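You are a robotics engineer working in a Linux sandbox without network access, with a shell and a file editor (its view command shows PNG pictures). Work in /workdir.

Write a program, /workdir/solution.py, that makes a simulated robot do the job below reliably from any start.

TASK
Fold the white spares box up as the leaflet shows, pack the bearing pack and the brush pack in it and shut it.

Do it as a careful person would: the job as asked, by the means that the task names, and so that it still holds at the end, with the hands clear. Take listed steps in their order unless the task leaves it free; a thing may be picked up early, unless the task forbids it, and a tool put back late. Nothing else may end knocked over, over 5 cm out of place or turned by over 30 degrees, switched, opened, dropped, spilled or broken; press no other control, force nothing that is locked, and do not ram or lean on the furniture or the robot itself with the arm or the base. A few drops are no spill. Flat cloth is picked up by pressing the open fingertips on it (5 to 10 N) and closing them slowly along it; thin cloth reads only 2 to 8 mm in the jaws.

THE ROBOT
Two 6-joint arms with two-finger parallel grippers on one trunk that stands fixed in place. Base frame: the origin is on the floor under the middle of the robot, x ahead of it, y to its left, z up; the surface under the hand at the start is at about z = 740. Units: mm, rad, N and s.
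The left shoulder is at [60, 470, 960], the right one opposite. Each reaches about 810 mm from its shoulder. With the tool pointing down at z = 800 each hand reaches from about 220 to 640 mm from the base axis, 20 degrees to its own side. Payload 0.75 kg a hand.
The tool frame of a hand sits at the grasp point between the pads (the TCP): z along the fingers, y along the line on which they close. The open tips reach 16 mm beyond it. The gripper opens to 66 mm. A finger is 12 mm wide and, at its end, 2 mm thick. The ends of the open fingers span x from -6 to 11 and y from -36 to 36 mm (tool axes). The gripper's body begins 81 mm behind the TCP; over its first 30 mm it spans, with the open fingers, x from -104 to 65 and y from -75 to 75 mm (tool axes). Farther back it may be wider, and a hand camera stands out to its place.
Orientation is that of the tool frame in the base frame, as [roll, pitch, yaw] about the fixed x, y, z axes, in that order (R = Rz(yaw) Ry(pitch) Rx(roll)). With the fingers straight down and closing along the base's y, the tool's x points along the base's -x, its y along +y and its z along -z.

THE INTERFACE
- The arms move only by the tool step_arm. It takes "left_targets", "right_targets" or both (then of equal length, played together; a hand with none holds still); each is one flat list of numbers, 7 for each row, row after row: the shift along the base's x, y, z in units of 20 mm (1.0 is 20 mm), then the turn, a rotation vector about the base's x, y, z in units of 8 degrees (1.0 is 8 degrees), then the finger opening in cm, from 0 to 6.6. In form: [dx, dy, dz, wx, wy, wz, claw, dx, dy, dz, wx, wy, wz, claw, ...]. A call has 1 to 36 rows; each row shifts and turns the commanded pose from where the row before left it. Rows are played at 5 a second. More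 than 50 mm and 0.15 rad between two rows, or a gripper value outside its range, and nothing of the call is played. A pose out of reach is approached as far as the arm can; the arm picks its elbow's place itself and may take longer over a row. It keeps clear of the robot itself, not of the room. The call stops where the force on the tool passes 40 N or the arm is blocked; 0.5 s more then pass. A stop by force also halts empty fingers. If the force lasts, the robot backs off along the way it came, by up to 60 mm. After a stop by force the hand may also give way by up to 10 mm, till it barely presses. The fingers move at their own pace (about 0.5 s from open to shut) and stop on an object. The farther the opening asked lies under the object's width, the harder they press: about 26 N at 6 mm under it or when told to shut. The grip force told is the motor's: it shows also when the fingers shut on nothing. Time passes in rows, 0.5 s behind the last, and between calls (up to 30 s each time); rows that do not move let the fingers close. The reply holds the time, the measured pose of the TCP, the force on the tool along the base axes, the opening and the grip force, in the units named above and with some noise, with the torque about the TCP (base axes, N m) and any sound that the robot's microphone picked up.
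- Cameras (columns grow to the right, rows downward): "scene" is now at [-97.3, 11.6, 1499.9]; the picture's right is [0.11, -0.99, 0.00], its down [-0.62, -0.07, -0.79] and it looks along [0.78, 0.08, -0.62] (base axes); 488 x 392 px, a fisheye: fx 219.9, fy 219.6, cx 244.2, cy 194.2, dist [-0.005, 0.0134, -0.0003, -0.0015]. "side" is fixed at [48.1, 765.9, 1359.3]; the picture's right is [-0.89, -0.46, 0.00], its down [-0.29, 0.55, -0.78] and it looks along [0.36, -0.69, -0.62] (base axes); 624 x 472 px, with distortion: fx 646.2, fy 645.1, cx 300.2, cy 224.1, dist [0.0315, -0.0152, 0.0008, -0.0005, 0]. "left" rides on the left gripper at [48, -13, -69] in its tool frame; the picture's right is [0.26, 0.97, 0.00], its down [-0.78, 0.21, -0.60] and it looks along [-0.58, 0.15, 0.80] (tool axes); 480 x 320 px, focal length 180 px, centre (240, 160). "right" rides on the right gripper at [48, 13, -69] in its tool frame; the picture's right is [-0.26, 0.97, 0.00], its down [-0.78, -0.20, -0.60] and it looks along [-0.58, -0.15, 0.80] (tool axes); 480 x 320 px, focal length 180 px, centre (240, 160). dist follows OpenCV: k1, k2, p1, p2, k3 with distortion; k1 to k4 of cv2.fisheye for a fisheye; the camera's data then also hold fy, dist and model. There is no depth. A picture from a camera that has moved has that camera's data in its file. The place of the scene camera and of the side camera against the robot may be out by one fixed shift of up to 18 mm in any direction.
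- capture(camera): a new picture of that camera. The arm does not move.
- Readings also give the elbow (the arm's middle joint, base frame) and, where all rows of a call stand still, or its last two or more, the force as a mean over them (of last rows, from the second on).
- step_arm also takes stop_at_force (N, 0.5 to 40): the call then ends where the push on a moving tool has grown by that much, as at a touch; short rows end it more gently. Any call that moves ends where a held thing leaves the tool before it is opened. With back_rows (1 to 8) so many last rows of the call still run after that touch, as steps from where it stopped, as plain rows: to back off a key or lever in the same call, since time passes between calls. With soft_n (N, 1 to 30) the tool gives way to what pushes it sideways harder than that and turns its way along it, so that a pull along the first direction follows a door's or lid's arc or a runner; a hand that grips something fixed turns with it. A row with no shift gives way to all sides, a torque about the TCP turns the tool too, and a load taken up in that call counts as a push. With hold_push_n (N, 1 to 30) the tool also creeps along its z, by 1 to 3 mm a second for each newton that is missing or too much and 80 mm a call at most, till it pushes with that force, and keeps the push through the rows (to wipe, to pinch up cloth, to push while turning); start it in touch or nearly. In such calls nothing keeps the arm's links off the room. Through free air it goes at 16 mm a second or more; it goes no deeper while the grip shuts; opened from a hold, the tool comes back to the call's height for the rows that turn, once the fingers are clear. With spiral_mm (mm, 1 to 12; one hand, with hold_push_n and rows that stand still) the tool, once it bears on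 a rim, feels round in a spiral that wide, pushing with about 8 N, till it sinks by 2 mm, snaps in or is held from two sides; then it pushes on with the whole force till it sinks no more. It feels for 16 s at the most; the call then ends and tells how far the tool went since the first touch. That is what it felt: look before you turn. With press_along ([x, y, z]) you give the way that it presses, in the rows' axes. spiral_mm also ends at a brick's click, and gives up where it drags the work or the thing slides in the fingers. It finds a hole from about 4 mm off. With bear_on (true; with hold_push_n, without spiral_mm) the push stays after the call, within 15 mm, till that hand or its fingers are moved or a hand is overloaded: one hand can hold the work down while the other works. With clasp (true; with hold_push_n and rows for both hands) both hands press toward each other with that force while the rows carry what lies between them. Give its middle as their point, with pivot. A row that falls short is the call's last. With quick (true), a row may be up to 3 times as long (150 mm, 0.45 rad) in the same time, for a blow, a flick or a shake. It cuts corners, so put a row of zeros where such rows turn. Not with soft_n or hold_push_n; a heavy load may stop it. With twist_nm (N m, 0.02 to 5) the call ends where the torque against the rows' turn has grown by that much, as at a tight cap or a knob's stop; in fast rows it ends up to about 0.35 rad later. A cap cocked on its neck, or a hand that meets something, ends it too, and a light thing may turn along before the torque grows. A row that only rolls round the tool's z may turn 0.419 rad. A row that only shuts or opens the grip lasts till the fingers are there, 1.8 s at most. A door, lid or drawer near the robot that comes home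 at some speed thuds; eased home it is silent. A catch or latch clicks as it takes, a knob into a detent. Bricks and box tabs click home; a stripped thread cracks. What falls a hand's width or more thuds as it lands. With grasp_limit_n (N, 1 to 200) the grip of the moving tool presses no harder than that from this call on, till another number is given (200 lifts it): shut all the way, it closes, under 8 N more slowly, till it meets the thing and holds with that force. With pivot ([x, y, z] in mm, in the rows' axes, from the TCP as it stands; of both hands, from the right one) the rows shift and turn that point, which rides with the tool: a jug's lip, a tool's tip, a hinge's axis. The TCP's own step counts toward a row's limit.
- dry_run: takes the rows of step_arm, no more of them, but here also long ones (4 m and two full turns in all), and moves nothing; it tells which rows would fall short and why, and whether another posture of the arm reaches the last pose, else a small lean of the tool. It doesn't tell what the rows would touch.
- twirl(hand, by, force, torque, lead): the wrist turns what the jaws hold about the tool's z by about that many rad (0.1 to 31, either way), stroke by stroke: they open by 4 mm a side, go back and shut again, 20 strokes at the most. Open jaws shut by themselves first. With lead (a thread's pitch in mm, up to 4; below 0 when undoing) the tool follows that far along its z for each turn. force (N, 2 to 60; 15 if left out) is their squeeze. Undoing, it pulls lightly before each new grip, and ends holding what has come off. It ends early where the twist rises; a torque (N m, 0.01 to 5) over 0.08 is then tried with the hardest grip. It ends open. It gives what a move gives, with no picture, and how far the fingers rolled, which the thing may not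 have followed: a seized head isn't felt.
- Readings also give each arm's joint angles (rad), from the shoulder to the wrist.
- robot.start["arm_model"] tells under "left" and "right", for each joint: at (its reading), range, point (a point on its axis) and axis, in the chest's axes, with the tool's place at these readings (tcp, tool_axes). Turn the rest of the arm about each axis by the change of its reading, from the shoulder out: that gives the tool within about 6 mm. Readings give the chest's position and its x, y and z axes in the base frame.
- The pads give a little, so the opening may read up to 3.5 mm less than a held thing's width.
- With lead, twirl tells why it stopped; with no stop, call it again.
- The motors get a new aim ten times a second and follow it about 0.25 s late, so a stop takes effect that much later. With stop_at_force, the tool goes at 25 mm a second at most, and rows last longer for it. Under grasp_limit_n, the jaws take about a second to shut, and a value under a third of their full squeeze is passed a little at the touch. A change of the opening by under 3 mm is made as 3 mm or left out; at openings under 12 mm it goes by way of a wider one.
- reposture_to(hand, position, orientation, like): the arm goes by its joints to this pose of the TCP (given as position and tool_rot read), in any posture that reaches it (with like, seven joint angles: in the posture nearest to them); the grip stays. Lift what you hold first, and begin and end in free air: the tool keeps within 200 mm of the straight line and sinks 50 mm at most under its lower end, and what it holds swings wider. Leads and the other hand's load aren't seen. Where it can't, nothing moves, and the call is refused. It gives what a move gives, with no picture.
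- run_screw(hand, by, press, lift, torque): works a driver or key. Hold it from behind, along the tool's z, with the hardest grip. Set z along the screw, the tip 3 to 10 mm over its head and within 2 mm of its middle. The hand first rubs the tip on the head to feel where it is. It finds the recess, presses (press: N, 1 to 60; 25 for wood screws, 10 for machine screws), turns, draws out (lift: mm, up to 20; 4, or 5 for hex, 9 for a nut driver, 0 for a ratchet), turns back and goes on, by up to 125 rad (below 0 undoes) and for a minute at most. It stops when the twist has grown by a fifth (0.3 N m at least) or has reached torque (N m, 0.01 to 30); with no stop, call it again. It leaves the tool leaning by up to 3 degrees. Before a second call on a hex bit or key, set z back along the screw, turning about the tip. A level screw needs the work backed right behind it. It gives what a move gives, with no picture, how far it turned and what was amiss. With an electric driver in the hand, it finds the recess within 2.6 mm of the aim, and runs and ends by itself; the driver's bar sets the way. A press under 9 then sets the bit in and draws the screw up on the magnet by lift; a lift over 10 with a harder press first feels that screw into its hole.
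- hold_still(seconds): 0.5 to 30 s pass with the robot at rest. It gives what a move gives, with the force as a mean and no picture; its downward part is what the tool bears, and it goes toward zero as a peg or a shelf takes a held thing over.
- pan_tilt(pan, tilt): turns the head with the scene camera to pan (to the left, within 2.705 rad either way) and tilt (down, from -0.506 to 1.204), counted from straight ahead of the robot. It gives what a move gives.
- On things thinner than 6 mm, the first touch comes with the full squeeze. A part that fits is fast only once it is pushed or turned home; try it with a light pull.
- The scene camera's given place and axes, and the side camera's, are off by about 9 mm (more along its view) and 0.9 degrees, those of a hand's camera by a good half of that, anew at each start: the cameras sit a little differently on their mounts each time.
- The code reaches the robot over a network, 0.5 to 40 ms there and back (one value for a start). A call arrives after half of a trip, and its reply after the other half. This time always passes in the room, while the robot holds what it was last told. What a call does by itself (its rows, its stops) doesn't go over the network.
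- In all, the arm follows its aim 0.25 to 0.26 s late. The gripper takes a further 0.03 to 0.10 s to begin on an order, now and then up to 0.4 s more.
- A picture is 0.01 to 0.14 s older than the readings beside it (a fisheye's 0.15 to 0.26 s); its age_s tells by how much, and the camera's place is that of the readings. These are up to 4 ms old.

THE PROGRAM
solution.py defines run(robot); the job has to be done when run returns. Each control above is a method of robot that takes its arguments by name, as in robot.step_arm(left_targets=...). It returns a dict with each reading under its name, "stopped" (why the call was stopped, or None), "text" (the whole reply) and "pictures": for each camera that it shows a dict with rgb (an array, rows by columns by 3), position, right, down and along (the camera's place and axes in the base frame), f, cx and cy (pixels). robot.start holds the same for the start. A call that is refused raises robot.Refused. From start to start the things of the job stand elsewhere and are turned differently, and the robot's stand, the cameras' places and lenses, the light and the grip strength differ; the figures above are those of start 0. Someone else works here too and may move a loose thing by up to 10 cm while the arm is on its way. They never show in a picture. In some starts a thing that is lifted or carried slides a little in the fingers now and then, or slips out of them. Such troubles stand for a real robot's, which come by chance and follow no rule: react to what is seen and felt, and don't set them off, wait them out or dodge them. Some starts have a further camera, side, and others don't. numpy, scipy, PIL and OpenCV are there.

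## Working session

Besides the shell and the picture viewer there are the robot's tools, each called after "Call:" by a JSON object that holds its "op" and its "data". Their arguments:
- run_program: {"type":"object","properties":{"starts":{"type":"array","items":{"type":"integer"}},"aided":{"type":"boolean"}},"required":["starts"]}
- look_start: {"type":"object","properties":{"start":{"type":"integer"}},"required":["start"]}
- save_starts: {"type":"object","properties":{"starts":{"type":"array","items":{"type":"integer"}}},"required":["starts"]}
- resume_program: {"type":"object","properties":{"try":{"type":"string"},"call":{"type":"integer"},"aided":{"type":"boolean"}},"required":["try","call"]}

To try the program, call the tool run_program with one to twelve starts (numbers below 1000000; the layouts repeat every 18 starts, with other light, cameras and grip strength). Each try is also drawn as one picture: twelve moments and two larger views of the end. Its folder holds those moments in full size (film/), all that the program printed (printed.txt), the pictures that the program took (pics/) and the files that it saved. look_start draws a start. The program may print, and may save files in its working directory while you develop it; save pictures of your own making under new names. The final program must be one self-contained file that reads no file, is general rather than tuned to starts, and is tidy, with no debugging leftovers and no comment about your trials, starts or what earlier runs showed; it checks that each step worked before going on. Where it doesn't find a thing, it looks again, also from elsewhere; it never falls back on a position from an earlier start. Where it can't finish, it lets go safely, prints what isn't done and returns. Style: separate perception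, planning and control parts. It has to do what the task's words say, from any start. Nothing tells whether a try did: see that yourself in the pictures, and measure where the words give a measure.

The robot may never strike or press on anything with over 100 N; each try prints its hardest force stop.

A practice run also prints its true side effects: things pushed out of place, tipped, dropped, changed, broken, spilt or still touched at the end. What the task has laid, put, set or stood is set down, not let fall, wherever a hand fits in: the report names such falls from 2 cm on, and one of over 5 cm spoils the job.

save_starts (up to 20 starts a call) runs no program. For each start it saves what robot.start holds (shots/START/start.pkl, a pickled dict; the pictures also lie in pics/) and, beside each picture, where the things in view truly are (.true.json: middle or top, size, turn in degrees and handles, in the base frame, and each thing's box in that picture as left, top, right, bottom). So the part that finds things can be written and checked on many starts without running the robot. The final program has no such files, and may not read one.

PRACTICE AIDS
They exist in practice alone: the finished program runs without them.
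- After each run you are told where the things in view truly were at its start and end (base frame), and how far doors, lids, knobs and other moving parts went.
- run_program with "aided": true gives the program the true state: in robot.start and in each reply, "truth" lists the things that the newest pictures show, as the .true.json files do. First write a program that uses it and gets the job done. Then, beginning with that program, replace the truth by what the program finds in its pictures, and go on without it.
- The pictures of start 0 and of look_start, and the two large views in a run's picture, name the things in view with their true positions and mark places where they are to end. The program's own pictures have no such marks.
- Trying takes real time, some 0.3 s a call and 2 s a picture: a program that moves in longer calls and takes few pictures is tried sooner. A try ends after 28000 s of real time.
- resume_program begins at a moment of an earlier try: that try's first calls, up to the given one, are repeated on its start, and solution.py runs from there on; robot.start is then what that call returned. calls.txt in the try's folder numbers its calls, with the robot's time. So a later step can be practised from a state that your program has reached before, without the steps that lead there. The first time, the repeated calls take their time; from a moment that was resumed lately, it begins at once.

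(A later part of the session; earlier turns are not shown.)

```bash
cd /workdir && cat src/b_perception.py
```

```text
# ------------------------------------------------------------------------------------------------
# Perception: cameras and colours
# ------------------------------------------------------------------------------------------------

CAMERA_MOUNTS = {
    "left": make_pose(Rotation.from_matrix(np.array(
        [[0.2559, 0.9667, 0.0], [-0.7759, 0.2055, -0.5965], [-0.5767, 0.1526, 0.8026]]).T).as_matrix(),
        (47.9, -12.6, -70.2)),
    "right": make_pose(Rotation.from_matrix(np.array(
        [[-0.2559, 0.9667, 0.0], [-0.7759, -0.2055, -0.5965], [-0.5767, -0.1526, 0.8026]]).T).as_matrix(),
        (47.8, 12.7, -68.8))}
# Joint offsets, the camera's shift and turn on its mount, and a shift of the whole arm.
CALIBRATION_SPREAD = np.array([0.03] * 3 + [0.08] * 3 + [6.0] * 3 + [0.008] * 3 + [2.0] * 3)


def true_tool_pose(side, q, calibration):
    pose = tool_pose(side, q + calibration[:6])
    pose[:3, 3] += calibration[12:15]
    return pose


def true_camera_pose(side, q, calibration):
    return true_tool_pose(side, q, calibration) @ nudged(CAMERA_MOUNTS[side], calibration[6:12])


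class View:
    """A white-balanced picture with its lens and its camera's pose."""

    def __init__(self, picture, pose=None):
        axes = np.array([picture["right"], picture["down"], picture["along"]], float).T
        self.pose = make_pose(Rotation.from_matrix(axes).as_matrix(), picture["position"]) if pose is None else pose
        self.focal = np.array([picture["f"], picture.get("fy", picture["f"])])
        self.centre = np.array([picture["cx"], picture["cy"]])
        self.fisheye = picture["dist"] if picture.get("model") == "fisheye" else None
        self.image = cv2.GaussianBlur(picture["rgb"].astype(np.float32), (0, 0), 0.7)
        brightness = self.image.sum(2)
        self.image /= np.maximum(np.median(self.image[brightness >= np.percentile(brightness, 96)], 0), 1)

    def balance_on(self, box):
        """Takes the white from the brighter half of the board, where the picture shows it."""
        middles = [(corners + corners.mean(0)) / 2 for corners in box.corners()]
        colours = self.colours(self.project(np.vstack(middles)))
        colours = colours[is_board(colours)]
        if len(colours) >= 12:
            self.image /= np.median(colours[colours.sum(1) >= np.median(colours.sum(1))], 0)

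    def blank_out(self, solids):
        """Marks what these convex solids, each given by points on it, hide as unknown."""
        for pixels in self.project(solids):
            pixels = pixels[np.isfinite(pixels[:, 0])]
            if len(pixels) > 2:
                cv2.fillConvexPoly(self.image, cv2.convexHull(np.int32(np.clip(pixels, -9000, 9000))), (np.nan,) * 3)

    def project(self, points):
        local = apply(inverse(self.pose), points)
        plane, depth = local[..., :2], local[..., 2:]
        if self.fisheye is None:
            return plane / np.where(depth > 5, depth, np.nan) * self.focal + self.centre
        radius = np.linalg.norm(plane, axis=-1, keepdims=True) + 1e-9
        angle = np.arctan2(radius, depth)
        bent = angle * np.polyval([*self.fisheye[::-1], 1], angle ** 2)
        return plane / radius * bent * self.focal + self.centre

    def colours(self, pixels):
        """The colours at these pixels; NaN outside the picture."""
        pixels = np.nan_to_num(pixels, nan=-9.0)
        return np.stack([map_coordinates(self.image[..., k], [pixels[..., 1], pixels[..., 0]],
                                         order=1, cval=np.nan) for k in range(3)], -1)

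    def top_view(self, xs, ys):
        """The picture laid onto the table's plane; rows run along x and columns along y."""
        grid = np.stack([*np.meshgrid(xs, ys, indexing="ij"), np.full((len(xs), len(ys)), TABLE_Z)], -1)
        return np.nan_to_num(self.colours(self.project(grid)))

    def onto_table(self, points):
        """The places on the table that these points hide."""
        eye = self.pose[:3, 3]
        drop = np.maximum(eye[2] - points[:, 2:], 20)
        return eye[:2] + (points[:, :2] - eye[:2]) * (eye[2] - TABLE_Z) / drop


def is_board(colours):
    red, blue = colours[..., 0], colours[..., 2]
    return (red < 1.22 * blue) & (blue < 1.25 * red) & (blue > 0.36)


def is_table(colours):
    red, green, blue = np.moveaxis(colours, -1, 0)
    return (red > 1.3 * blue) & (red > 1.08 * green) & (red > 0.2) & (blue > 0.35 * red)


def is_pack(name, colours):
    red, green, blue = np.moveaxis(colours, -1, 0)
    if name == "bearing pack":
        return (blue > 1.35 * red) & (blue > 1.15 * green) & (blue > 0.2)
    return (green > 1.75 * blue) & (green > 0.74 * red) & (red > green) & (green > 0.25)


# ------------------------------------------------------------------------------------------------
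# Perception: the box's place and folds from its edges
# ------------------------------------------------------------------------------------------------

def find_box(view, box, yaws):
    """Searches the table for a box folded like this one; gives it and its match (1 at best)."""
    cell, half = 4.0, 100
    xs, ys = np.arange(-250, 1150, cell), np.arange(-850, 950, cell)
    top = view.top_view(xs, ys)
    contrast = is_board(top).astype(np.float32) - is_table(top)
    best = (-1.0, box)
    for yaw in yaws:
        turned = Box(flat_pose(*box.pose[:2, 3], yaw, box.pose[2, 3]), box.angles)
        shapes = [view.onto_table(corners) for corners in turned.corners()]
        middle = (np.vstack(shapes).min(0) + np.vstack(shapes).max(0)) / 2
        inside = np.zeros((2 * half + 1,) * 2, np.uint8)
        for shape in shapes:
            cv2.fillConvexPoly(inside, np.int32(((shape - middle)[:, ::-1] / cell + half) * 16), 1, shift=4)
        inner = inside - cv2.erode(inside, np.ones((13, 13), np.uint8))
        rim = cv2.dilate(inside, np.ones((9, 9), np.uint8)) - inside
        score = cv2.matchTemplate(contrast, np.float32(inner / inner.sum() - rim / rim.sum()) / 2, cv2.TM_CCORR)
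        row, column = np.unravel_index(score.argmax(), score.shape)
        if score[row, column] > best[0]:
            turned.pose[:2, 3] += np.array([xs[row + half], ys[column + half]]) - middle
            best = (float(score[row, column]), turned)
    return best[1], best[0]


def first_hits(poses, eye, points):
    """Where the rays from the eye through points first meet the board (1 at the point), in the box frame."""
    first = np.full(len(points), np.inf)
    for name, panel in PANELS.items():
        to_flat = inverse(poses[name])
        origin = apply(to_flat, eye)
        rays = apply(to_flat, points) - origin
        for level in (0.0, BOARD):
            share = (level - origin[2]) / (rays[:, 2] + 1e-9)
            hit = (share > 0) & (panel.outside(origin + share[:, None] * rays) < 0)
            first = np.where(hit, np.minimum(first, share), first)
    return first


class Edges:
    """The places where a view should show a white face end, and where it does within reach pixels."""

    def __init__(self, view, box, reach, names=PANELS):
        poses = panel_poses(box.angles)
        eye = apply(inverse(box.pose), view.pose[:3, 3])
        parts = []
        for name in names:
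            rim, pose = RIMS[name], poses[name]
            upper = apply(inverse(pose), eye)[2] > BOARD / 2
            parts.append((apply(pose, rim.points + Z * BOARD * upper), rim.normals @ pose[:3, :3].T,
                          np.tile(pose[:3, 2], (len(rim.cut), 1)), rim.cut, np.full(len(rim.cut), name)))
        points, outward, face, cut, owners = map(np.concatenate, zip(*parts))
        along = np.cross(face, outward)
        away = np.cross(along, points - eye)
        away *= (np.sign((away * outward).sum(1)) / np.linalg.norm(away, axis=1))[:, None]
        distance = np.linalg.norm(points - eye, axis=1)
        pixel = distance / view.focal[0]
        hits = first_hits(poses, eye, np.vstack([points + k * pixel[:, None] * away for k in (0, -2, 2.5)]))
        at, inside, beyond = hits.reshape(3, -1)
        cut_width = cut * BOARD * ((eye - points) * outward).sum(1) / distance / pixel
        shown = (np.minimum(at, inside) > 1 - 12 / distance) & np.isfinite(inside)
        self.lined = (cut_width > 1.2) & np.isfinite(beyond)
        keep = shown & (self.lined | np.isinf(beyond))
        self.lined, self.owners, self.points, self.away = (v[keep] for v in (self.lined, owners, points, away))
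        self.poses, self.eye = poses, eye
        pixels, ahead, aside = (view.project(apply(box.pose, self.points + step))
                                for step in (0, along[keep], self.away))
        normal = (ahead - pixels)[:, ::-1] * [-1, 1]
        normal /= np.linalg.norm(normal, axis=1)[:, None]
        gain = ((aside - pixels) * normal).sum(1)
        self.pixels, self.normal, self.gain = pixels, normal * np.sign(gain)[:, None], np.abs(gain)
        self.search(view, reach)

    def search(self, view, reach):
        """Finds the strongest drop from white to table or cut edge along each normal."""
        offsets = np.arange(-reach - 4.5, reach + 4.6, 0.5)
        profile = view.colours(self.pixels[:, None] + offsets[:, None] * self.normal[:, None])
        white = np.nan_to_num(profile[..., 2] - 0.5 * profile[..., 0])
        board, table = is_board(profile), is_table(profile)
        fall = white[:, 7:-9] - white[:, 9:-7]
        fits = board[:, 3:-13] & (table[:, 14:-2] | table[:, 16:] | self.lined[:, None] & board[:, 16:])
        strength = (fall * fits)[:, 1:-1]
        peak = (strength * np.exp(-0.5 * (offsets[9:-9] / reach) ** 2)).argmax(1)
        before, top, after = (fall[np.arange(len(peak)), peak + k] for k in range(3))
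        between = np.clip((before - after) / (before - 2 * top + after - 1e-6), -2, 2)
        self.shift = offsets[9:-9][peak] + 0.25 * between
        self.found = strength.max(1, initial=0) > 0.025
        middle = len(offsets) // 2
        self.clear = (board | table)[:, [middle - 6, middle + 8]].all(1)

    @property
    def agreeing(self):
        return self.found & (np.abs(self.shift) < 1.5)

    @property
    def opposing(self):
        return self.clear & ~self.agreeing & ~self.lined

    def slopes(self, names):
        """Pixels along the normals per unit of the box's x, y, yaw, these folds and the camera's pose."""
        columns = [self.away[:, 0], self.away[:, 1], np.cross(self.points, self.away)[:, 2]]
        for name in names:
            pose, panel = self.poses[name], PANELS[name]
            moved = np.isin(self.owners, [other for other in PANELS if name in lineage(other)])
            swing = np.cross(self.points - apply(pose, panel.hinge), self.away) @ (pose[:3, :3] @ panel.axis)
            columns.append(moved * np.radians(swing))
        camera = -np.c_[self.away, np.cross(self.points - self.eye, self.away)]
        return np.c_[np.column_stack(columns), camera] * self.gain[:, None]


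class Fit:
    """The box and the views' cameras, moved till the model's edges lie on those in the pictures.

    The spreads tell how far the box's place, each named fold and the cameras may be off.
    The views' poses are changed in place.
    """

    def __init__(self, views, box, place_spread, fold_spreads, camera_spread):
        self.box, self.names = box, list(fold_spreads)
        self.shared = 3 + len(self.names)
        self.spreads = np.r_[place_spread, place_spread, place_spread / 200, list(fold_spreads.values()),
                             np.tile(camera_spread * np.array([1, 1, 1, 0.004, 0.004, 0.004]), len(views))]
        self.change = np.zeros(len(self.spreads))
        widest = max(place_spread, camera_spread, *fold_spreads.values())
        for reach in (36, 26, 18, 12, 8, 5, 3, 3):
            if reach <= max(2.5 * widest, 5):
                self.improve(views, reach)
        self.edges = [Edges(view, self.box, 3) for view in views]
        self.agreeing = sum(edges.agreeing.sum() for edges in self.edges)
        self.opposing = sum(edges.opposing.sum() for edges in self.edges)

    @property
    def good(self):
        return self.agreeing >= 30 and self.opposing < 0.4 * self.agreeing

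    def improve(self, views, reach):
        slopes, shifts = [], []
        for index, view in enumerate(views):
            edges = Edges(view, self.box, reach)
            own = edges.slopes(self.names)[edges.found]
            rows = np.zeros((len(own), len(self.spreads)))
            rows[:, :self.shared] = own[:, :-6]
            rows[:, self.shared + 6 * index:][:, :6] = own[:, -6:]
            slopes.append(rows * self.spreads)
            shifts.append(edges.shift[edges.found])
        slopes, shifts = np.vstack(slopes), np.concatenate(shifts)
        step = np.zeros(len(self.spreads))
        for scale in np.geomspace(reach / 2, max(0.6, reach / 6), 5):
            weighted = slopes.T / (1 + ((shifts - slopes @ step) / scale) ** 2) / max(1, scale) ** 2
            self.information = weighted @ slopes + np.eye(len(step))
            step = np.linalg.solve(self.information, weighted @ shifts - self.change)
        self.change += step
        step = step * self.spreads
        for view, nudge in zip(views, step[self.shared:].reshape(-1, 6)):
            view.pose = self.box.pose @ nudged(inverse(self.box.pose) @ view.pose, nudge)
        self.box = Box(self.box.pose @ flat_pose(*step[:3], 0), self.box.angles)
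        for name, more in zip(self.names, step[3:]):
            self.box.angles[name] += more

    def doubt(self, name):
        """The standard error of a fitted fold, in degrees."""
        index = 3 + self.names.index(name)
        return np.sqrt(np.linalg.inv(self.information)[index, index]) * self.spreads[index]

    def camera_information(self):
        """What the last view alone tells about its camera's pose."""
        return (self.information[-6:, -6:] - 0.99 * np.eye(6)) / np.outer(self.spreads[-6:], self.spreads[-6:])


def best_fold(views, box, name, angles):
    """Of these angles, the one at which the panel and what hangs on it fit the views best."""
    family = [other for other in PANELS if name in lineage(other)]

    def score(angle):
        edges = [Edges(view, box.folded({name: angle}), 3, family) for view in views]
        return sum((e.found * np.exp(-(e.shift / 2) ** 2)).sum() - (e.clear & ~e.found & ~e.lined).sum()
                   for e in edges)

    return max(angles, key=score)


def calibrate(sightings, box, calibrations):
    """Fits both arms' calibrations and the box's pose to (side, joints, camera pose, information)."""
    count = len(CALIBRATION_SPREAD)
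    wobble = np.diag(np.array([0.5] * 3 + [0.003] * 3) ** 2)
    weights = [np.linalg.cholesky(np.linalg.inv(0.5 * np.linalg.inv(information) + wobble)).T
               for *_, information in sightings]

    def unpack(values):
        arms = {side: values[4 + k * count:4 + (k + 1) * count] * CALIBRATION_SPREAD
                for k, side in enumerate(SIDES)}
        return flat_pose(values[0], values[1], values[2] / 200, values[3]), arms

    def misses(values):
        pose, arms = unpack(values)
        to_box = inverse(pose)
        seen = [weight @ step_between(camera, to_box @ true_camera_pose(side, q, arms[side]))
                for (side, q, camera, _), weight in zip(sightings, weights)]
        return np.concatenate([*seen, values[4:], (values[:2] - box[:2, 3]) / 15, [(values[3] - TABLE_Z) / 2]])

    start = np.concatenate([[box[0, 3], box[1, 3], yaw_of(box) * 200, box[2, 3]],
                            *(calibrations[side] / CALIBRATION_SPREAD for side in SIDES)])
    fit = least_squares(misses, start, loss="soft_l1", f_scale=2.0, max_nfev=12, x_scale="jac")
    return *unpack(fit.x), np.linalg.norm(fit.fun[:6 * len(sightings)].reshape(-1, 6), axis=1)


# ------------------------------------------------------------------------------------------------
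# Perception: the packs and the table
# ------------------------------------------------------------------------------------------------

def shape_moments(polygon):
    """The middle, the direction of the long axis and the area of a polygon's convex hull."""
    moments = cv2.moments(cv2.convexHull(np.float32(polygon)))
    area = max(moments["m00"], 1e-6)
    axis = np.arctan2(2 * moments["mu11"], moments["mu20"] - moments["mu02"]) / 2
    return np.array([moments["m10"], moments["m01"]]) / area, axis, area


def find_pack(view, name, low, high, cell, level=TABLE_Z):
    """The pose of a pack that lies at level between two corners of the table; None if it isn't seen."""
    xs, ys = np.arange(low[0], high[0], cell), np.arange(low[1], high[1], cell)
    mask = np.uint8(is_pack(name, view.top_view(xs, ys)))
    mask = cv2.morphologyEx(mask, cv2.MORPH_CLOSE, np.ones((int(12 / cell) | 1,) * 2, np.uint8))
    mask = cv2.morphologyEx(mask, cv2.MORPH_OPEN, np.ones((int(6 / cell) | 1,) * 2, np.uint8))
    best = (0.45, None)
    for contour in cv2.findContours(mask, cv2.RETR_EXTERNAL, cv2.CHAIN_APPROX_SIMPLE)[0]:
        middle, axis, area = shape_moments(contour[:, 0, ::-1] * cell + [xs[0], ys[0]])
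        place, yaw = middle, axis
        for _ in range(3):
            corners = apply(flat_pose(*place, yaw, level), cuboid_corners(PACK_SIZES[name]))
            drawn_middle, drawn_axis, drawn_area = shape_moments(view.onto_table(corners))
            place, yaw = place + 0.9 * (middle - drawn_middle), yaw + wrap(2 * (axis - drawn_axis)) / 2
        likeness = min(area / drawn_area, drawn_area / area)
        if likeness > best[0]:
            best = (likeness, flat_pose(*place, wrap(2 * yaw) / 2, level))
    return best[1]


class Table:
    """The free part of the table: x from its front edge to what stands at the back, y from its right edge."""

    def __init__(self, view, blank):
        cell = 4.0
        xs, ys = np.arange(180, 900, cell), np.arange(-700, 400, cell)
        top = view.top_view(xs, ys)
        bare = is_table(top)
        front = bare[:, (ys > -400) & (ys < 300)].mean(1)
        self.near = xs[np.argmax(np.minimum(front[:-3], front[3:]) > 0.2)]
        right = bare[(xs > self.near + 20) & (xs < self.near + 250)].mean(0)
        self.right = ys[np.argmax(np.minimum(right[:-5], right[5:]) > 0.4)]
        other = np.uint8(~bare & (top.min(2) > 0.5))
        for corners in blank.corners():
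            outline = np.int32((corners[:, 1::-1] - [ys[0], xs[0]]) / cell)
            cv2.fillConvexPoly(other, outline, 0)
            cv2.polylines(other, [outline], True, 0, 7)
        other = cv2.morphologyEx(other, cv2.MORPH_OPEN, np.ones((5, 5), np.uint8))
        rows, columns = np.nonzero(other[:, ys > -300] & (xs > self.near + 250)[:, None])
        self.ys, self.far = ys[ys > -300], np.full((ys > -300).sum(), xs[-1])
        np.minimum.at(self.far, columns, xs[rows])

    def room_behind(self, points):
        """How far these points lie in front of what stands at the back of the table."""
        return (np.interp(points[:, 1], self.ys, self.far) - points[:, 0]).min()
```

```bash
cd /workdir && cat src/c_control.py
```

```text
# ------------------------------------------------------------------------------------------------
# Control: soft arms with joint friction, moved along paths of true tool poses
# ------------------------------------------------------------------------------------------------

FRICTION_BAND = np.array([2.5, 20.5, 9.0, 3.0, 5.0, 3.0]) / 1000      # how far a joint trails
JOINT_STIFFNESS = np.array([165.0, 200.0, 350.0, 57.0, 130.0, 10.0]) * 1000     # N mm per rad
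ELBOW_LOAD, WRIST_LOAD, HAND_MOMENT = 8.7, 6.4, 490.0      # weight that the motors don't make up for
MAX_ROWS, ROW_SHIFT, ROW_TURN = 36, 48.0, 0.145


class Arm:
    """One arm: its readings, its calibration and the pose that it is believed to be told."""

    def __init__(self, side, reply):
        self.side = side
        self.calibration = np.zeros(len(CALIBRATION_SPREAD))
        self.read(reply)
        self.grip = min(self.width, 66.0)
        self.restart()

    def read(self, reply):
        side = self.side
        rough = np.array(reply[side + "_joint angles"])[[0, 1, 3, 4, 5, 6]] * JOINT_SIGNS[side]
        rotation = Rotation.from_euler("xyz", reply[side + "_tool_rot"]).as_matrix()
        fine = joint_angles(side, make_pose(rotation, reply[side + "_position"]), rough)
        self.q = fine if fine is not None and np.abs(fine - rough).max() < 0.03 else rough
        self.width = reply[side + "_width"]
        self.squeeze = reply[side + "_finger_force"]
        self.force = np.array(reply[side + "_force"])

    @property
    def pose(self):
        return true_tool_pose(self.side, self.q, self.calibration)

    @property
    def target(self):
        return true_tool_pose(self.side, self.goal, self.calibration)

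    @property
    def lag(self):
        return np.linalg.norm(tip_of(self.pose) - tip_of(self.target))

    def joints_for(self, pose, like=None):
        """The readings at which the tool truly has this pose; None where there are none."""
        shifted = make_pose(pose[:3, :3], pose[:3, 3] - self.calibration[12:15])
        q = joint_angles(self.side, shifted, like)
        if q is None:
            return None
        q = q - self.calibration[:6]
        return q if (q > JOINT_LOW).all() and (q < JOINT_HIGH).all() else None

    def command_for(self, q, drive, push):
        """The pose to command so that the joints come to q and the fingertips push as asked."""
        pose, axes, points = arm_chain(self.side, q)
        torque = np.cross(axes, tip_of(pose) - points) @ push
        levers = ELBOW_LOAD * (points[2] - np.vstack([points[:2], [points[2]] * 4])) \
            + WRIST_LOAD * (points[3] - points) + HAND_MOMENT * pose[:3, 2]
        torque += np.cross(axes, levers) @ Z
        return tool_pose(self.side, q + FRICTION_BAND * drive + torque / JOINT_STIFFNESS)

    def drive_along(self, q, direction):
        """Which way each joint has to overcome its friction to shift the tool along direction."""
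        pose, axes, points = arm_chain(self.side, q)
        jacobian = np.vstack([np.cross(axes, pose[:3, 3] - points).T, axes.T])
        return np.clip(np.linalg.lstsq(jacobian, np.r_[5 * unit(direction), 0, 0, 0], rcond=1e-5)[0] / 0.002, -1, 1)

    def rows_to(self, q, grip, push, drive):
        """Advances the goal by one step and gives the row that commands it."""
        self.goal, self.grip, self.push, self.drive = q, grip, push, drive
        aim = self.command_for(q, self.drive, push)
        step, self.aim = step_between(self.aim, aim), aim
        return np.r_[step[:3] / 20, step[3:] / np.radians(8), grip / 10]

    def settle_aim(self, share):
        """Corrects the believed command by what the readings show in free air."""
        seen = self.command_for(self.q, self.drive, self.push)
        self.aim = nudged(self.aim, share * step_between(self.aim, seen))

    def restart(self):
        """Takes up the readings as the goal, as after a call that was cut short."""
        self.goal, self.drive, self.push = self.q.copy(), np.zeros(6), np.zeros(3)
        self.aim = self.command_for(self.q, self.drive, self.push)


class Waypoint:
    """A true tool pose, with the opening and the push to have there; None keeps what was.

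    speed is in mm a row. drag is the way that a pressing hand is to overcome its joints' friction.
    """

    def __init__(self, pose=None, grip=None, push=None, speed=30.0, by_joints=False, rows=1, drag=None, fixed=False):
        self.pose, self.grip, self.push, self.drag, self.fixed = pose, grip, push, drag, fixed
        self.speed, self.by_joints, self.rows = speed, by_joints, rows

    def changed(self, **values):
        point = copy.copy(self)
        vars(point).update(values)
        return point

    def placed(self, frame):
        """The waypoint in the base frame, if it was given in this frame."""
        if self.fixed:
            return self
        return self.changed(pose=None if self.pose is None else frame @ self.pose,
                            push=None if self.push is None else frame[:3, :3] @ self.push)


class Hands:
    """Plays waypoints on both arms."""

    def __init__(self, robot):
        self.robot = robot
        self.arms = {side: Arm(side, robot.start) for side in SIDES}
        self.clicks = 0

    def __getitem__(self, side):
        return self.arms[side]

    def move(self, free=True, options=None, **paths):
        """Moves the named hands through their waypoints together; tells if all rows were played."""
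        steps = {side: self.steps(self.arms[side], path) for side, path in paths.items()}
        count = max(len(track) for track in steps.values())
        rows = {side: [] for side in steps}
        for index in range(count):
            new = {side: self.arms[side].rows_to(*track[min(index, len(track) - 1)])
                   for side, track in steps.items()}
            parts = max(int(max(np.linalg.norm(row[:3]) * 20 / ROW_SHIFT,
                                np.linalg.norm(row[3:6]) * np.radians(8) / ROW_TURN)) + 1
                        for row in new.values())
            for side, row in new.items():
                rows[side] += [np.r_[row[:6] / parts, row[6]]] * parts
        done = self.play(rows, options or {})
        for side in paths:
            if not done:
                self.arms[side].restart()
            elif free is True or (free and side in free):
                self.arms[side].settle_aim(0.6)
        return done

    def play(self, rows, options):
        for first in range(0, max(map(len, rows.values())), MAX_ROWS):
            reply = self.robot.step_arm(**options, **{
                side + "_targets": np.ravel(track[first:first + MAX_ROWS]).tolist()
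                for side, track in rows.items()})
            self.take_in(reply)
            if reply["stopped"] or "out of reach" in reply["text"]:
                return False
        return True

    def wait(self, seconds):
        self.take_in(self.robot.hold_still(seconds=seconds))

    def take_in(self, reply):
        for arm in self.arms.values():
            arm.read(reply)
        self.clicks += reply["text"].count("click")

    @staticmethod
    def steps(arm, path):
        """One (joints, opening, push) for each row along the waypoints."""
        q, grip, push, drive = arm.goal, arm.grip, arm.push, arm.drive
        steps = []
        for point in path if isinstance(path, list) else [path]:
            start = true_tool_pose(arm.side, q, arm.calibration)
            end = start if point.pose is None else point.pose
            step = step_between(start, end)
            first_grip, grip = grip, grip if point.grip is None else point.grip
            first_push, push = push, push if point.push is None else np.asarray(point.push, float)
            first, last = q, arm.joints_for(end, None if point.by_joints else q)
            if last is None:
                raise Failure(f"the {arm.side} hand can't reach {end[:3, 3].round()}")
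            swing = np.abs(last - first).max() if point.by_joints else np.linalg.norm(step[3:])
            count = int(np.ceil(max(point.rows, np.linalg.norm(step[:3]) / point.speed, swing / 0.12)))
            first_drive = drive
            for share in np.arange(1, count + 1) / count:
                before = q
                if point.by_joints:
                    q = first + share * (last - first)
                else:
                    q = arm.joints_for(nudged(start, share * step), q)
                if q is None:
                    raise Failure(f"the {arm.side} hand can't get to {end[:3, 3].round()}")
                if point.drag is None:
                    drive = np.clip(drive + (q - before) / 0.002, -1, 1)
                else:
                    drive = first_drive + share * (arm.drive_along(last, point.drag) - first_drive)
                steps.append((q, first_grip + share * (grip - first_grip), first_push + share * (push - first_push), drive))
        return steps

    def close_in(self, sides, tolerance=1.5, tries=3):
        """Repeats the last free goal until the readings agree with it."""
        for _ in range(tries):
            late = {}
            for side in sides:
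                arm = self.arms[side]
                if arm.lag > tolerance:
                    arm.drive = np.clip(arm.drive + (arm.goal - arm.q) / 0.002, -1, 1)
                    late[side] = Waypoint()
            if not late:
                return
            self.move(**late)
```

```bash
cd /workdir && cat src/d_planning.py
```

```text
# ------------------------------------------------------------------------------------------------
# Planning: manoeuvres, as lists of moves in the frame of the thing that is worked on
# ------------------------------------------------------------------------------------------------

DOWN = np.diag([-1.0, 1.0, -1.0])
RESTS = {"left": Waypoint(make_pose(DOWN, (300, 400, 1000)), push=np.zeros(3), by_joints=True, fixed=True),
         "right": Waypoint(make_pose(DOWN, (300, -400, 1000)), push=np.zeros(3), by_joints=True, fixed=True)}
CREASE_KEEPS = 0.595      # the share of a held fold that stays after the card has sprung back
CREASE_SECONDS = 8.0
FIRM, GENTLE = 200.0, 8.0


class Move:
    """Waypoints for one hand or both, and what has to hold after them.

    free: nothing is touched. squeeze: the grip's limit. exact: the goal is insisted on. wait: seconds
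    to stay. width: the range of the opening. lag: how far the tips may fall short. confirm: the
    hand's camera checks that the box is still in its place.
    """

    def __init__(self, free=False, squeeze=None, exact=False, wait=0.0, width=None, lag=None, confirm=False, **paths):
        self.paths = {side: path if isinstance(path, list) else [path] for side, path in paths.items()}
        self.free, self.squeeze, self.exact, self.wait = free, squeeze, exact, wait
        self.width, self.lag, self.confirm = width, lag, confirm


def by(side, path, **terms):
    return Move(**{side: path}, **terms)


def aim(tip, along, across, offset=0.0, flip=1, **terms):
    """The waypoint that has tip at offset from the middle between the fingertips, toward across."""
    pose = tip_pose(tip, along, np.multiply(across, flip, dtype=float))
    return Waypoint(pose @ make_pose(position=(0, -offset * flip, 0)), **terms)


def shifted(point, shift, **terms):
    return Waypoint(make_pose(point.pose[:3, :3], point.pose[:3, 3] + shift), **terms)


def slanted(toward, angle_deg):
    """The direction that is turned from straight down toward a level one."""
    angle = np.radians(angle_deg)
    return np.sin(angle) * np.asarray(toward, float) - np.cos(angle) * Z


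def approach(side, goal, grip, heights, way=Z, confirm=True):
    """Comes to the first height over a waypoint from anywhere, then sinks in stages."""
    hover = by(side, shifted(goal, way * heights[0], grip=grip, by_joints=True), free=True, confirm=confirm)
    return [hover] + [by(side, shifted(goal, way * height), free=True, lag=9) for height in heights[1:]]


def leave(side, point, height=90.0, way=Z):
    return [by(side, [Waypoint(push=np.zeros(3)), shifted(point, way * height)], free=True)]


def pinch(side, width=None, squeeze=FIRM):
    return [by(side, [Waypoint(grip=0), Waypoint(rows=3)], squeeze=squeeze, width=width)]


def rest(side):
    return [by(side, RESTS[side], free=True)]


def other(side):
    return SIDES[1 - SIDES.index(side)]


def pinned(side, spot, along, across, work):
    """The work, done by one hand while the other presses the box onto the table."""
    tip = aim([*spot, 5], along, across)
    return (approach(side, tip, 0, (95, 17, 5)) + [by(side, [tip, Waypoint(push=-16 * Z)], lag=9)]
            + work + rest(other(side)) + leave(side, tip))


class Flap:
    """A flap that is folded up from the table: the hand for it, and the place on its crease."""

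    def __init__(self, name, side, shift, lean_deg=0.0, pin=None):
        panel = PANELS[name]
        self.name, self.side, self.lean_deg, self.pin = name, side, lean_deg, pin
        self.depth, self.inward = panel.depth, -panel.outward
        self.origin = panel.hinge * [1, 1, 0] + Y * shift

    def place(self, inward, height):
        return self.origin + inward * self.inward + height * Z


FLOOR_PIN = ("right", (0, -65), (0.1, 0.8, -1), Y)
LID_PIN = ("right", (0, 150), (0, 0.6, -1), X)
FLAPS = {flap.name: flap for flap in (
    Flap("left side", "left", 58, 15, FLOOR_PIN), Flap("right side", "left", 58, 22, FLOOR_PIN),
    Flap("inner wall", "right", 0), Flap("lid flap", "left", 0, 20, LID_PIN),
    Flap("left lid wing", "left", 26, 15, LID_PIN), Flap("right lid wing", "left", 26, 15, LID_PIN))}


def lift_flap(flap, flip, top_deg=43.0):
    """Presses beside the crease with one finger, nips the flap's edge with the other and tilts it up."""
    side, span = flap.side, min(66.0, flap.depth + 10)

    def nip(angle_deg, width, **terms):
        along = slanted(-flap.inward, angle_deg)
        return aim(flap.place(6.5, 4.5), along, flap.inward, width / 2, flip, **terms)

    level = nip(-2.4, span, rows=2)
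    return approach(side, level, span, (80, 20, 7)) + [
        by(side, [level, level.changed(push=-18 * Z)], lag=9),
        by(side, [nip(-2.4, span - 4, grip=span - 13), Waypoint(rows=3)], squeeze=GENTLE),
        by(side, nip(top_deg, span - 4 - top_deg / 10, rows=10), wait=3),
        by(side, [nip(top_deg - 10, 66, grip=66, rows=4), nip(0, 66, rows=5)])] + leave(side, nip(0, 66))


def fold_flap(flap, flip, now_deg, top_deg):
    """Pushes a lifted flap over with the outer finger and keeps it there till the crease has set."""
    def behind(angle_deg, bias=3.0):
        cos, sin = np.cos(np.radians(angle_deg)), np.sin(np.radians(angle_deg))
        if angle_deg <= 90:
            inward, height = (bias - flap.depth) * cos - 1.5 * sin, max(flap.depth * sin - 17, 1)
        else:
            inward, height = (17 - flap.depth) * cos - 1.5 * sin, (flap.depth - 17) * sin - 1.5 * cos
        return aim(flap.place(inward, height + 3.5), slanted(-Y, flap.lean_deg), flap.inward, -33, flip, speed=8)

    def arc(first, last, bias=3.0):
        return [behind(angle, bias) for angle in np.linspace(first, last, int(abs(last - first) / 8) + 2)]

    side, first = flap.side, min(max(now_deg - 8, 20), 75)
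    back = arc(top_deg, min(CREASE_KEEPS * top_deg - 12, 75), -6)
    return pinned(*flap.pin, approach(side, shifted(behind(first), 4 * Z - 13 * flap.inward), 66, (85, 0)) + [
        by(side, arc(first, top_deg), exact=True, wait=CREASE_SECONDS), by(side, back)] + leave(side, back[-1]))


def on_panel(name, angles, spot, along, flip, **terms):
    """The waypoint that pinches a panel at a spot of the flat blank, with the fingers along it."""
    pose = panel_poses(angles)[name] @ tip_pose([*spot, BOARD / 2], [*along, 0], Z * flip)
    return Waypoint(pose, **terms)


def turn_ear(name, flip, now_deg, top_deg):
    """Takes an ear from above and turns it into the box, far enough for it to stay square."""
    panel = PANELS[name]
    out, end = np.sign(panel.hinge[:2])
    side = "left" if end > 0 else "right"

    def held(angle_deg, **terms):
        return on_panel(name, {panel.parent: 87, name: angle_deg}, (115 * out, 118.3 * end), (-out, 0), flip, **terms)

    def arc(first, last):
        return [held(angle) for angle in np.linspace(first, last, int(abs(last - first) / 7) + 2)[1:]]

    square = CREASE_KEEPS * top_deg + 3
    work = approach(side, held(now_deg), 36, (80, 0)) + pinch(side, (0.5, 6)) + [
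        by(side, arc(now_deg, top_deg), exact=False, wait=CREASE_SECONDS, width=(0.5, 6)),
        by(side, arc(top_deg, square)), by(side, Waypoint(grip=24, rows=3))] + leave(side, held(square), 75)
    return pinned(other(side), (0, -112 * end), (0.1, 0.5 * end, -1), Y, work)


ROLL_X = 42.0


def across_front(y, z, tilt_deg, offset, **terms):
    """A waypoint of the hand that works on the front wall; it leans forward by the tilt."""
    return aim((ROLL_X, y, z), slanted(Y, tilt_deg), Y, offset, **terms)


def raise_front_wall():
    """Slips the outer finger under the lifted inner wall and brings the front wall upright."""
    def outer(y, z, tilt_deg):
        return across_front(y, z + 1.5, tilt_deg, -33, speed=8)

    push = [outer(-165, 5, 45), outer(-150, 12, 45), outer(-138, 22, 45), outer(-122, 36, 42),
            outer(-102, 44, 38), outer(-84, 45, 33)]
    return approach("right", outer(-213, 6, 45), 66, (85, 24, 4)) + [
        by("right", outer(-200, 6, 45), free=True), by("right", push, wait=5),
        by("right", [outer(-102, 44, 33), outer(-130, 45, 33)]), by("right", outer(-175, 115, 33), free=True)]


def roll_inner_wall(now):
    """Strokes the inner wall over the front ears and down, and ends with both walls in the jaws."""
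    def stroke(front, top, inner, tilt_deg, width, short=0.0, push=None):
        angles = {"front wall": max(front, now["front wall"]), "wall top": max(top, now["wall top"]),
                  "inner wall": max(inner, min(now["inner wall"], 95))}
        _, y, z = apply(panel_poses(angles)["inner wall"], [0, -185.4, 0])
        return across_front(y - short, z + 2.5, tilt_deg, width / 2, grip=width, speed=5,
                            push=None if push is None else np.array([0, *push], float))

    clear = shifted(stroke(50, 0, 23, 20, 60, 25), Z * now["inner wall"] / 4, grip=60, by_joints=True)
    return [
        by("right", clear, free=True),
        by("right", [stroke(50, 0, 23, 20, 60, 8), stroke(70, 3, 28, 20, 60, 2), stroke(86, 8, 38, 20, 60, 2),
                     stroke(86, 12, 60, 20, 60, 2), stroke(86, 13, 80, 18, 60, 1), stroke(86, 14, 95, 14, 58, 0, (0, -3))]),
        by("right", [stroke(86, 15, 110, 10, 52, 0, (-2, -7)), stroke(86, 20, 120, 6, 46, 0, (-3, -10))]),
        by("right", [stroke(88, 30, 120, 0, 38, 0, (0, -10)), Waypoint(rows=10)]),
        by("right", [stroke(90, 50, 110, 0, 26, 0, (0, -6)), across_front(-68, 27, 0, 9, grip=18, push=-2 * Z, speed=5)]),
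        by("right", [across_front(-78.2, 24, 0, 0, grip=0, push=np.zeros(3), rows=3), Waypoint(rows=6)],
           squeeze=GENTLE, width=(6, 16))]


def close_front(now, force):
    """Raises the front wall, rolls the inner wall over and presses its tabs into the floor."""
    along = slanted(-Y, 25)
    clamp, loose = (aim((x, 25, 28), along, X) for x in (-81.5, -85.5))
    moves = approach("left", loose, 45, (90, 35, 0), -along) + [
        by("left", [clamp.changed(grip=0), Waypoint(rows=3)], squeeze=FIRM, width=(0.5, 6)),
        by("left", Waypoint(push=-12 * Z, rows=2))]
    if now["front wall"] < 40:
        moves += raise_front_wall()
        now = {"front wall": 50, "wall top": 0, "inner wall": 23}
    moves += roll_inner_wall(now)
    moves += [by("left", [Waypoint(push=np.zeros(3)), Waypoint(grip=30, rows=3)])] + leave("left", clamp, 80)
    along = slanted(X, 22)
    top = aim((-55, -75, 62), along, X)
    moves += [by("left", aim((-110, 30, 130), along, X, grip=0, by_joints=True), free=True)]
    moves += [by("left", shifted(top, -along * gap), free=True) for gap in (60, 20, 8)]
    moves += [by("left", [shifted(top, along * share * force / 6, push=-share * force * Z, rows=3), Waypoint(rows=3)])
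              for share in (0.4, 0.75, 1)]
    moves += [by("right", Waypoint(grip=0, rows=6), squeeze=FIRM), by("right", Waypoint(grip=30, rows=5))]
    return (moves + leave("left", top, 70, -along) + rest("left") + leave("right", across_front(-78.2, 24, 0, 0)))


def from_behind(y, z, rise_deg, **terms):
    return aim((0, y, z), slanted(-Y, 90 - rise_deg), X, **terms)


def on_lid(wall_deg, lid_deg, out=138.0, **terms):
    """The shut left fingers against the lid's outside, this far out from its crease."""
    angles = {"back wall": wall_deg, "lid": lid_deg}
    pose = panel_poses(angles)["lid"]
    rise = np.interp(wall_deg + lid_deg, [33, 90, 130], [22, 40, 50])
    corner = 6 * np.sqrt(1 - (slanted(-Y, 90 - rise) @ pose[:3, 2]) ** 2)
    return from_behind(*apply(pose, (0, 136.5 + out, -corner))[1:], rise, **terms)


def behind_lid(wall_deg):
    """Brings the left fingers under a lid that slants up."""
    under = on_lid(max(wall_deg - 10, 13), 0)
    far = shifted(under, 55 * Y)
    return [by("left", from_behind(*(tip_of(far.pose)[1:] + [15, 100]), 50, grip=0, by_joints=True), free=True),
            by("left", far, free=True), by("left", shifted(under, 0), free=True)]


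def raise_back_wall(now):
    """Lifts the lid by its flap to break the back wall's crease, then stands the wall up from behind."""
    def held(wall_deg, flap_deg, out=0.0, pull=0.0, **terms):
        point = on_panel("lid flap", {"back wall": wall_deg, "lid flap": flap_deg}, (0, 312 + out), (0, -1), -1)
        return shifted(point, pull * slanted(Y, 90 + wall_deg), **terms)

    work, wall = [], now["back wall"]
    if wall < 17:
        first = min(now["lid flap"] - 3, 67)
        work += [by("left", held(wall, first, 70, grip=30, by_joints=True), free=True, confirm=True),
                 by("left", held(wall, first), free=True, lag=9)] + pinch("left", (0.5, 6))
        work += [by("left", [held(angle, first - angle / 5, pull=3) for angle in np.linspace(wall, 62, 11)[1:]], wait=6),
                 by("left", [held(angle, first - angle / 5, pull=1) for angle in np.linspace(56, 26, 5)]),
                 by("left", held(24, first - 3, grip=30, rows=3)), by("left", held(24, first - 3, 50), free=True)]
        wall = 23
    up = [on_lid(angle, 8, 132, speed=15) for angle in np.linspace(wall - 3, 90, 10)] + [on_lid(90, 14)]
    down = [on_lid(angle, 0) for angle in (80, 65, 50, 34)]
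    work += behind_lid(wall) + [by("left", up, wait=CREASE_SECONDS, lag=9), by("left", down),
                                by("left", [shifted(down[-1], 60 * Y), shifted(down[-1], 70 * Y + 110 * Z)], free=True)]
    return pinned("right", (0, 15), (0, 0.37, -1), X, work)


def shut_lid(now):
    """One hand lowers the lid while the other steers its flap in behind the front wall."""
    def at(y, z, **terms):
        return aim((0, y, z), (0, 1, -0.6), Z, **terms)

    def on_flap(flap_deg):
        pose = panel_poses({"back wall": 90, "lid": 61, "lid flap": flap_deg})["lid flap"]
        return at(*apply(pose, (0, 330, -1.5))[1:], speed=8)

    def lowered(lid_deg, **terms):
        return on_lid(90, lid_deg, 125, speed=8, **terms)

    wall = now["back wall"]
    moves = behind_lid(wall) + [
        by("left", [on_lid(angle, 8, 130, speed=15) for angle in np.linspace(wall - 3, 90, 7)], lag=9),
        by("right", at(-130, 130, grip=0, by_joints=True), free=True),
        by("left", [lowered(angle) for angle in (15, 28, 40, 46)], lag=7),
        by("left", [lowered(angle) for angle in (52, 57, 61)], lag=7),
        by("right", on_flap(42), free=True),
        by("right", [on_flap(angle) for angle in (60, 75, 90, 105)])]
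    moves += [Move(left=lowered(angle), right=at(y, z, speed=6))
              for angle, y, z in ((67, -58, 78), (72, -55, 68), (75, -50, 67), (80, -58, 66))]
    moves += [by("right", [at(-95, 68), at(-130, 100)], free=True)] + rest("right")
    home = [lowered(85), lowered(90.5, push=-4 * Z), Waypoint(rows=3)]
    return moves + [by("left", home, wait=CREASE_SECONDS)] + leave("left", lowered(90))


def press_lid(side, flip):
    tip = aim((0, -50, 58), slanted(Y if side == "right" else -Y, 15), X, flip=flip)
    return approach(side, tip, 0, (90, 30)) + [
        by(side, [tip.changed(speed=5), Waypoint(push=-5 * Z, rows=3)], wait=CREASE_SECONDS)] + leave(side, tip)


def slide_blank(side, spot, flip, motion):
    """Presses on the flat blank with the open fingertips and drags it by a motion of its frame."""
    start = aim([*spot, 4.5], -Z, X, flip=flip)
    end = Waypoint(motion @ start.pose, speed=8)
    way = end.pose[:3, 3] - start.pose[:3, 3] + 1e-3 * X
    end = end.changed(push=7 * unit(way) - 18 * Z, drag=unit(way) - Z / 2)
    return approach(side, start, 66, (80, 16, 5)) + [
        by(side, start.changed(push=-18 * Z, rows=3), lag=9), by(side, end)] + leave(side, end)


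def carry_box(side, spot, flip, motion):
    """Takes the box by a side wall and draws it over the table by a motion of its frame."""
    held, loose = (aim((x, spot[1], 30), -Z, X, flip=flip) for x in (spot[0], spot[0] * 1.03))
    end = Waypoint(motion @ held.pose, speed=12)
    return approach(side, loose, 40, (80, 0)) + [
        by(side, [held.changed(grip=0), Waypoint(rows=3)], squeeze=FIRM, width=(0.5, 6)),
        by(side, shifted(end, Z, speed=12)), by(side, end.changed(grip=34, rows=3))] + leave(side, end, 80)


def over_pack(pose, flip, height, **terms):
    return aim(pose[:3, 3] + height * Z, -Z, pose[:3, 1], flip=flip, **terms)


def move_pack(name, start, end, flip, height):
    """Takes a pack by its long sides, carries it at a height and sets it down, all in the base frame."""
    width = PACK_SIZES[name][1]
    held = (width - 5, width + 3)
    grasp, release = over_pack(start, flip, 7), over_pack(end, flip, 6.5)
    return approach("right", grasp, width + 14, (100, 28, 0), confirm=False)[1:] + pinch("right", held) + [
        by("right", shifted(grasp, height * Z, speed=20), free=True, width=held),
        by("right", shifted(release, height * Z, speed=25), free=True, width=held),
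        by("right", shifted(release, 20 * Z, speed=20), free=True, width=held, lag=9),
        by("right", release.changed(speed=7)), by("right", Waypoint(grip=width + 7, rows=2))] + leave("right", release, 110)


# ------------------------------------------------------------------------------------------------
# Planning: whether a manoeuvre can be done, where to do it, and where to look from
# ------------------------------------------------------------------------------------------------

STAND = np.array([[[-300, -700, 780], [190, 700, 830]]], float)
LONGEST_REACH = 596.0


class Planner:
    """Tries manoeuvres out on the model. A margin is in mm, or in hundredths of a rad for a joint."""

    def __init__(self, hands):
        self.hands, self.table = hands, None

    def joint_margin(self, side, q):
        reach = np.linalg.norm(arm_chain(side, q)[2][3] - SHOULDERS[side])
        return min(LONGEST_REACH - reach, 100 * np.minimum(q - JOINT_LOW, JOINT_HIGH - q).min() - 8, 100 * abs(q[4]) - 30)

    def hand(self, side, q, grip):
        """The tool's pose, the hand's blocks, points on them, and points along the forearm."""
        pose, _, joints = arm_chain(side, q + self.hands[side].calibration[:6])
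        blocks = hand_blocks(side, grip)
        forearm = joints[2] + np.linspace(0, 1, 8)[:, None] * (joints[3] - joints[2])
        return pose, blocks, apply(pose, block_points(blocks)).reshape(-1, 3), forearm

    def room_margin(self, hand):
        _, _, points, forearm = hand
        margins = [outside_blocks(STAND, points).min() - 10, outside_blocks(STAND, forearm).min() - 40]
        if self.table:
            margins.append(self.table.room_behind(points - 0.6 * (points[:, 2:] - TABLE_Z) * X) - 10)
        return min(margins)

    @staticmethod
    def gap_between(first, second):
        if np.linalg.norm(first[0][:3, 3] - second[0][:3, 3]) > 420:
            return np.inf
        gaps = []
        for (pose, blocks, _, _), (_, _, points, forearm) in ((first, second), (second, first)):
            gaps += [outside_blocks(blocks, apply(inverse(pose), points)).min(),
                     outside_blocks(blocks, apply(inverse(pose), forearm)).min() - 30]
        return min(gaps)

    def margin(self, moves, frame, enough=0.0):
        """The least margin of the moves, played from the rests; gives up once it is under enough."""
        state = {side: (self.hands[side].joints_for(RESTS[side].pose), 66.0) for side in SIDES}
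        least, stages = np.inf, []
        for move in moves:
            for side, path in move.paths.items():
                for point in path:
                    first, grip = state[side]
                    q = first if point.pose is None else self.hands[side].joints_for(
                        point.placed(frame).pose, None if point.by_joints else first)
                    if q is None or not point.by_joints and np.abs(q - first).max() > 2:
                        return -np.inf
                    least = min(least, self.joint_margin(side, q))
                    if point.push is not None and point.push[2] < -5 and self.table:
                        least = min(least, tip_of(tool_pose(side, q))[0] - self.table.near - 12)
                    if least < enough:
                        return least
                    for share in (0.5, 0.75, 1) if point.by_joints else (1,):
                        state[side] = (first + share * (q - first), grip if point.grip is None else point.grip)
                        stages.append((side, dict(state)))
        for side, state in stages:
            moving, still = (self.hand(name, *state[name]) for name in (side, other(side)))
            least = min(least, self.room_margin(moving), self.gap_between(moving, still) - 4)
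            if least < enough:
                break
        return least

    def choose(self, variants, frame, enough=0.0):
        """The first of these manoeuvres that has enough margin, or None."""
        return next((moves for moves in variants if self.margin(moves, frame, enough) >= enough), None)

    def stands_well(self, box, needs, spare=0.0):
        """Whether the box is on the table with these points of it, and clear of what stands there."""
        support = apply(box.pose, [(*point, 0) for point in [(-55, -80), (-55, 80), *needs]])
        return (support[:, 0].min() >= self.table.near + spare
                and self.table.room_behind(np.vstack(box.corners())) >= 10 + spare)

    def station(self, variants, box, wish, needs, yaws_deg):
        """The box's pose nearest to the wished place at which one of the manoeuvres goes with ease."""
        shifts = sorted(itertools.product(range(-30, 136, 15), range(-120, 121, 15), yaws_deg),
                        key=lambda s: s[0] ** 2 + s[1] ** 2 + (3 * (s[2] - yaws_deg[0])) ** 2)
        for enough in (8.0, 3.0):
            for x, y, yaw_deg in shifts:
                pose = flat_pose(wish[0] + x, wish[1] + y, np.radians(yaw_deg), box.pose[2, 3])
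                if self.stands_well(Box(pose, box.angles), needs, enough) and self.choose(variants, pose, enough):
                    return pose
        return None

    def viewpoints(self, side, distances, leans_deg, rolls_deg, focus, swing_deg=0.0):
        """Tool poses whose camera has the focus in the middle of what the fingers leave free."""
        heading = np.arctan2(*(focus - SHOULDERS[side])[1::-1])
        sight = CAMERA_MOUNTS[side][:3, :3] @ unit([0, -85, 180])
        for distance, lean, roll in itertools.product(distances, leans_deg, rolls_deg):
            rotation = (turn(Z * heading) @ turn(-Y * np.radians(lean)) @ turn(X * np.radians(swing_deg))
                        @ turn(Z * np.radians(roll)) @ DOWN)
            yield make_pose(rotation, focus - rotation @ (CAMERA_MOUNTS[side][:3, 3] + distance * sight))

    def best_viewpoint(self, choices, box, targets):
        """Of these (side, tool pose), the safe one that shows most of the targets, and largest."""
        def worth(choice):
            side, pose = choice
            local = apply(inverse(pose @ CAMERA_MOUNTS[side]), targets)
            across, down = (local[:, :2] / np.maximum(local[:, 2:], 1) * 180).T
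            free = (np.abs(across) < 230) & (down > -152) & (down < np.interp(np.abs(across), [70, 170], [-28, 5]))
            return (free / np.linalg.norm(local, axis=1) ** 0.5).sum()

        rim = box.rim_points()
        for side, pose in sorted(choices, key=worth, reverse=True):
            q = self.hands[side].joints_for(pose)
            if q is not None and self.joint_margin(side, q) > 5:
                hand = self.hand(side, q, 66)
                if self.room_margin(hand) > 20 and outside_blocks(hand[1], apply(inverse(pose), rim)).min() > 45 \
                        and tip_of(pose)[2] > TABLE_Z + 65:
                    return side, pose
        return None
```

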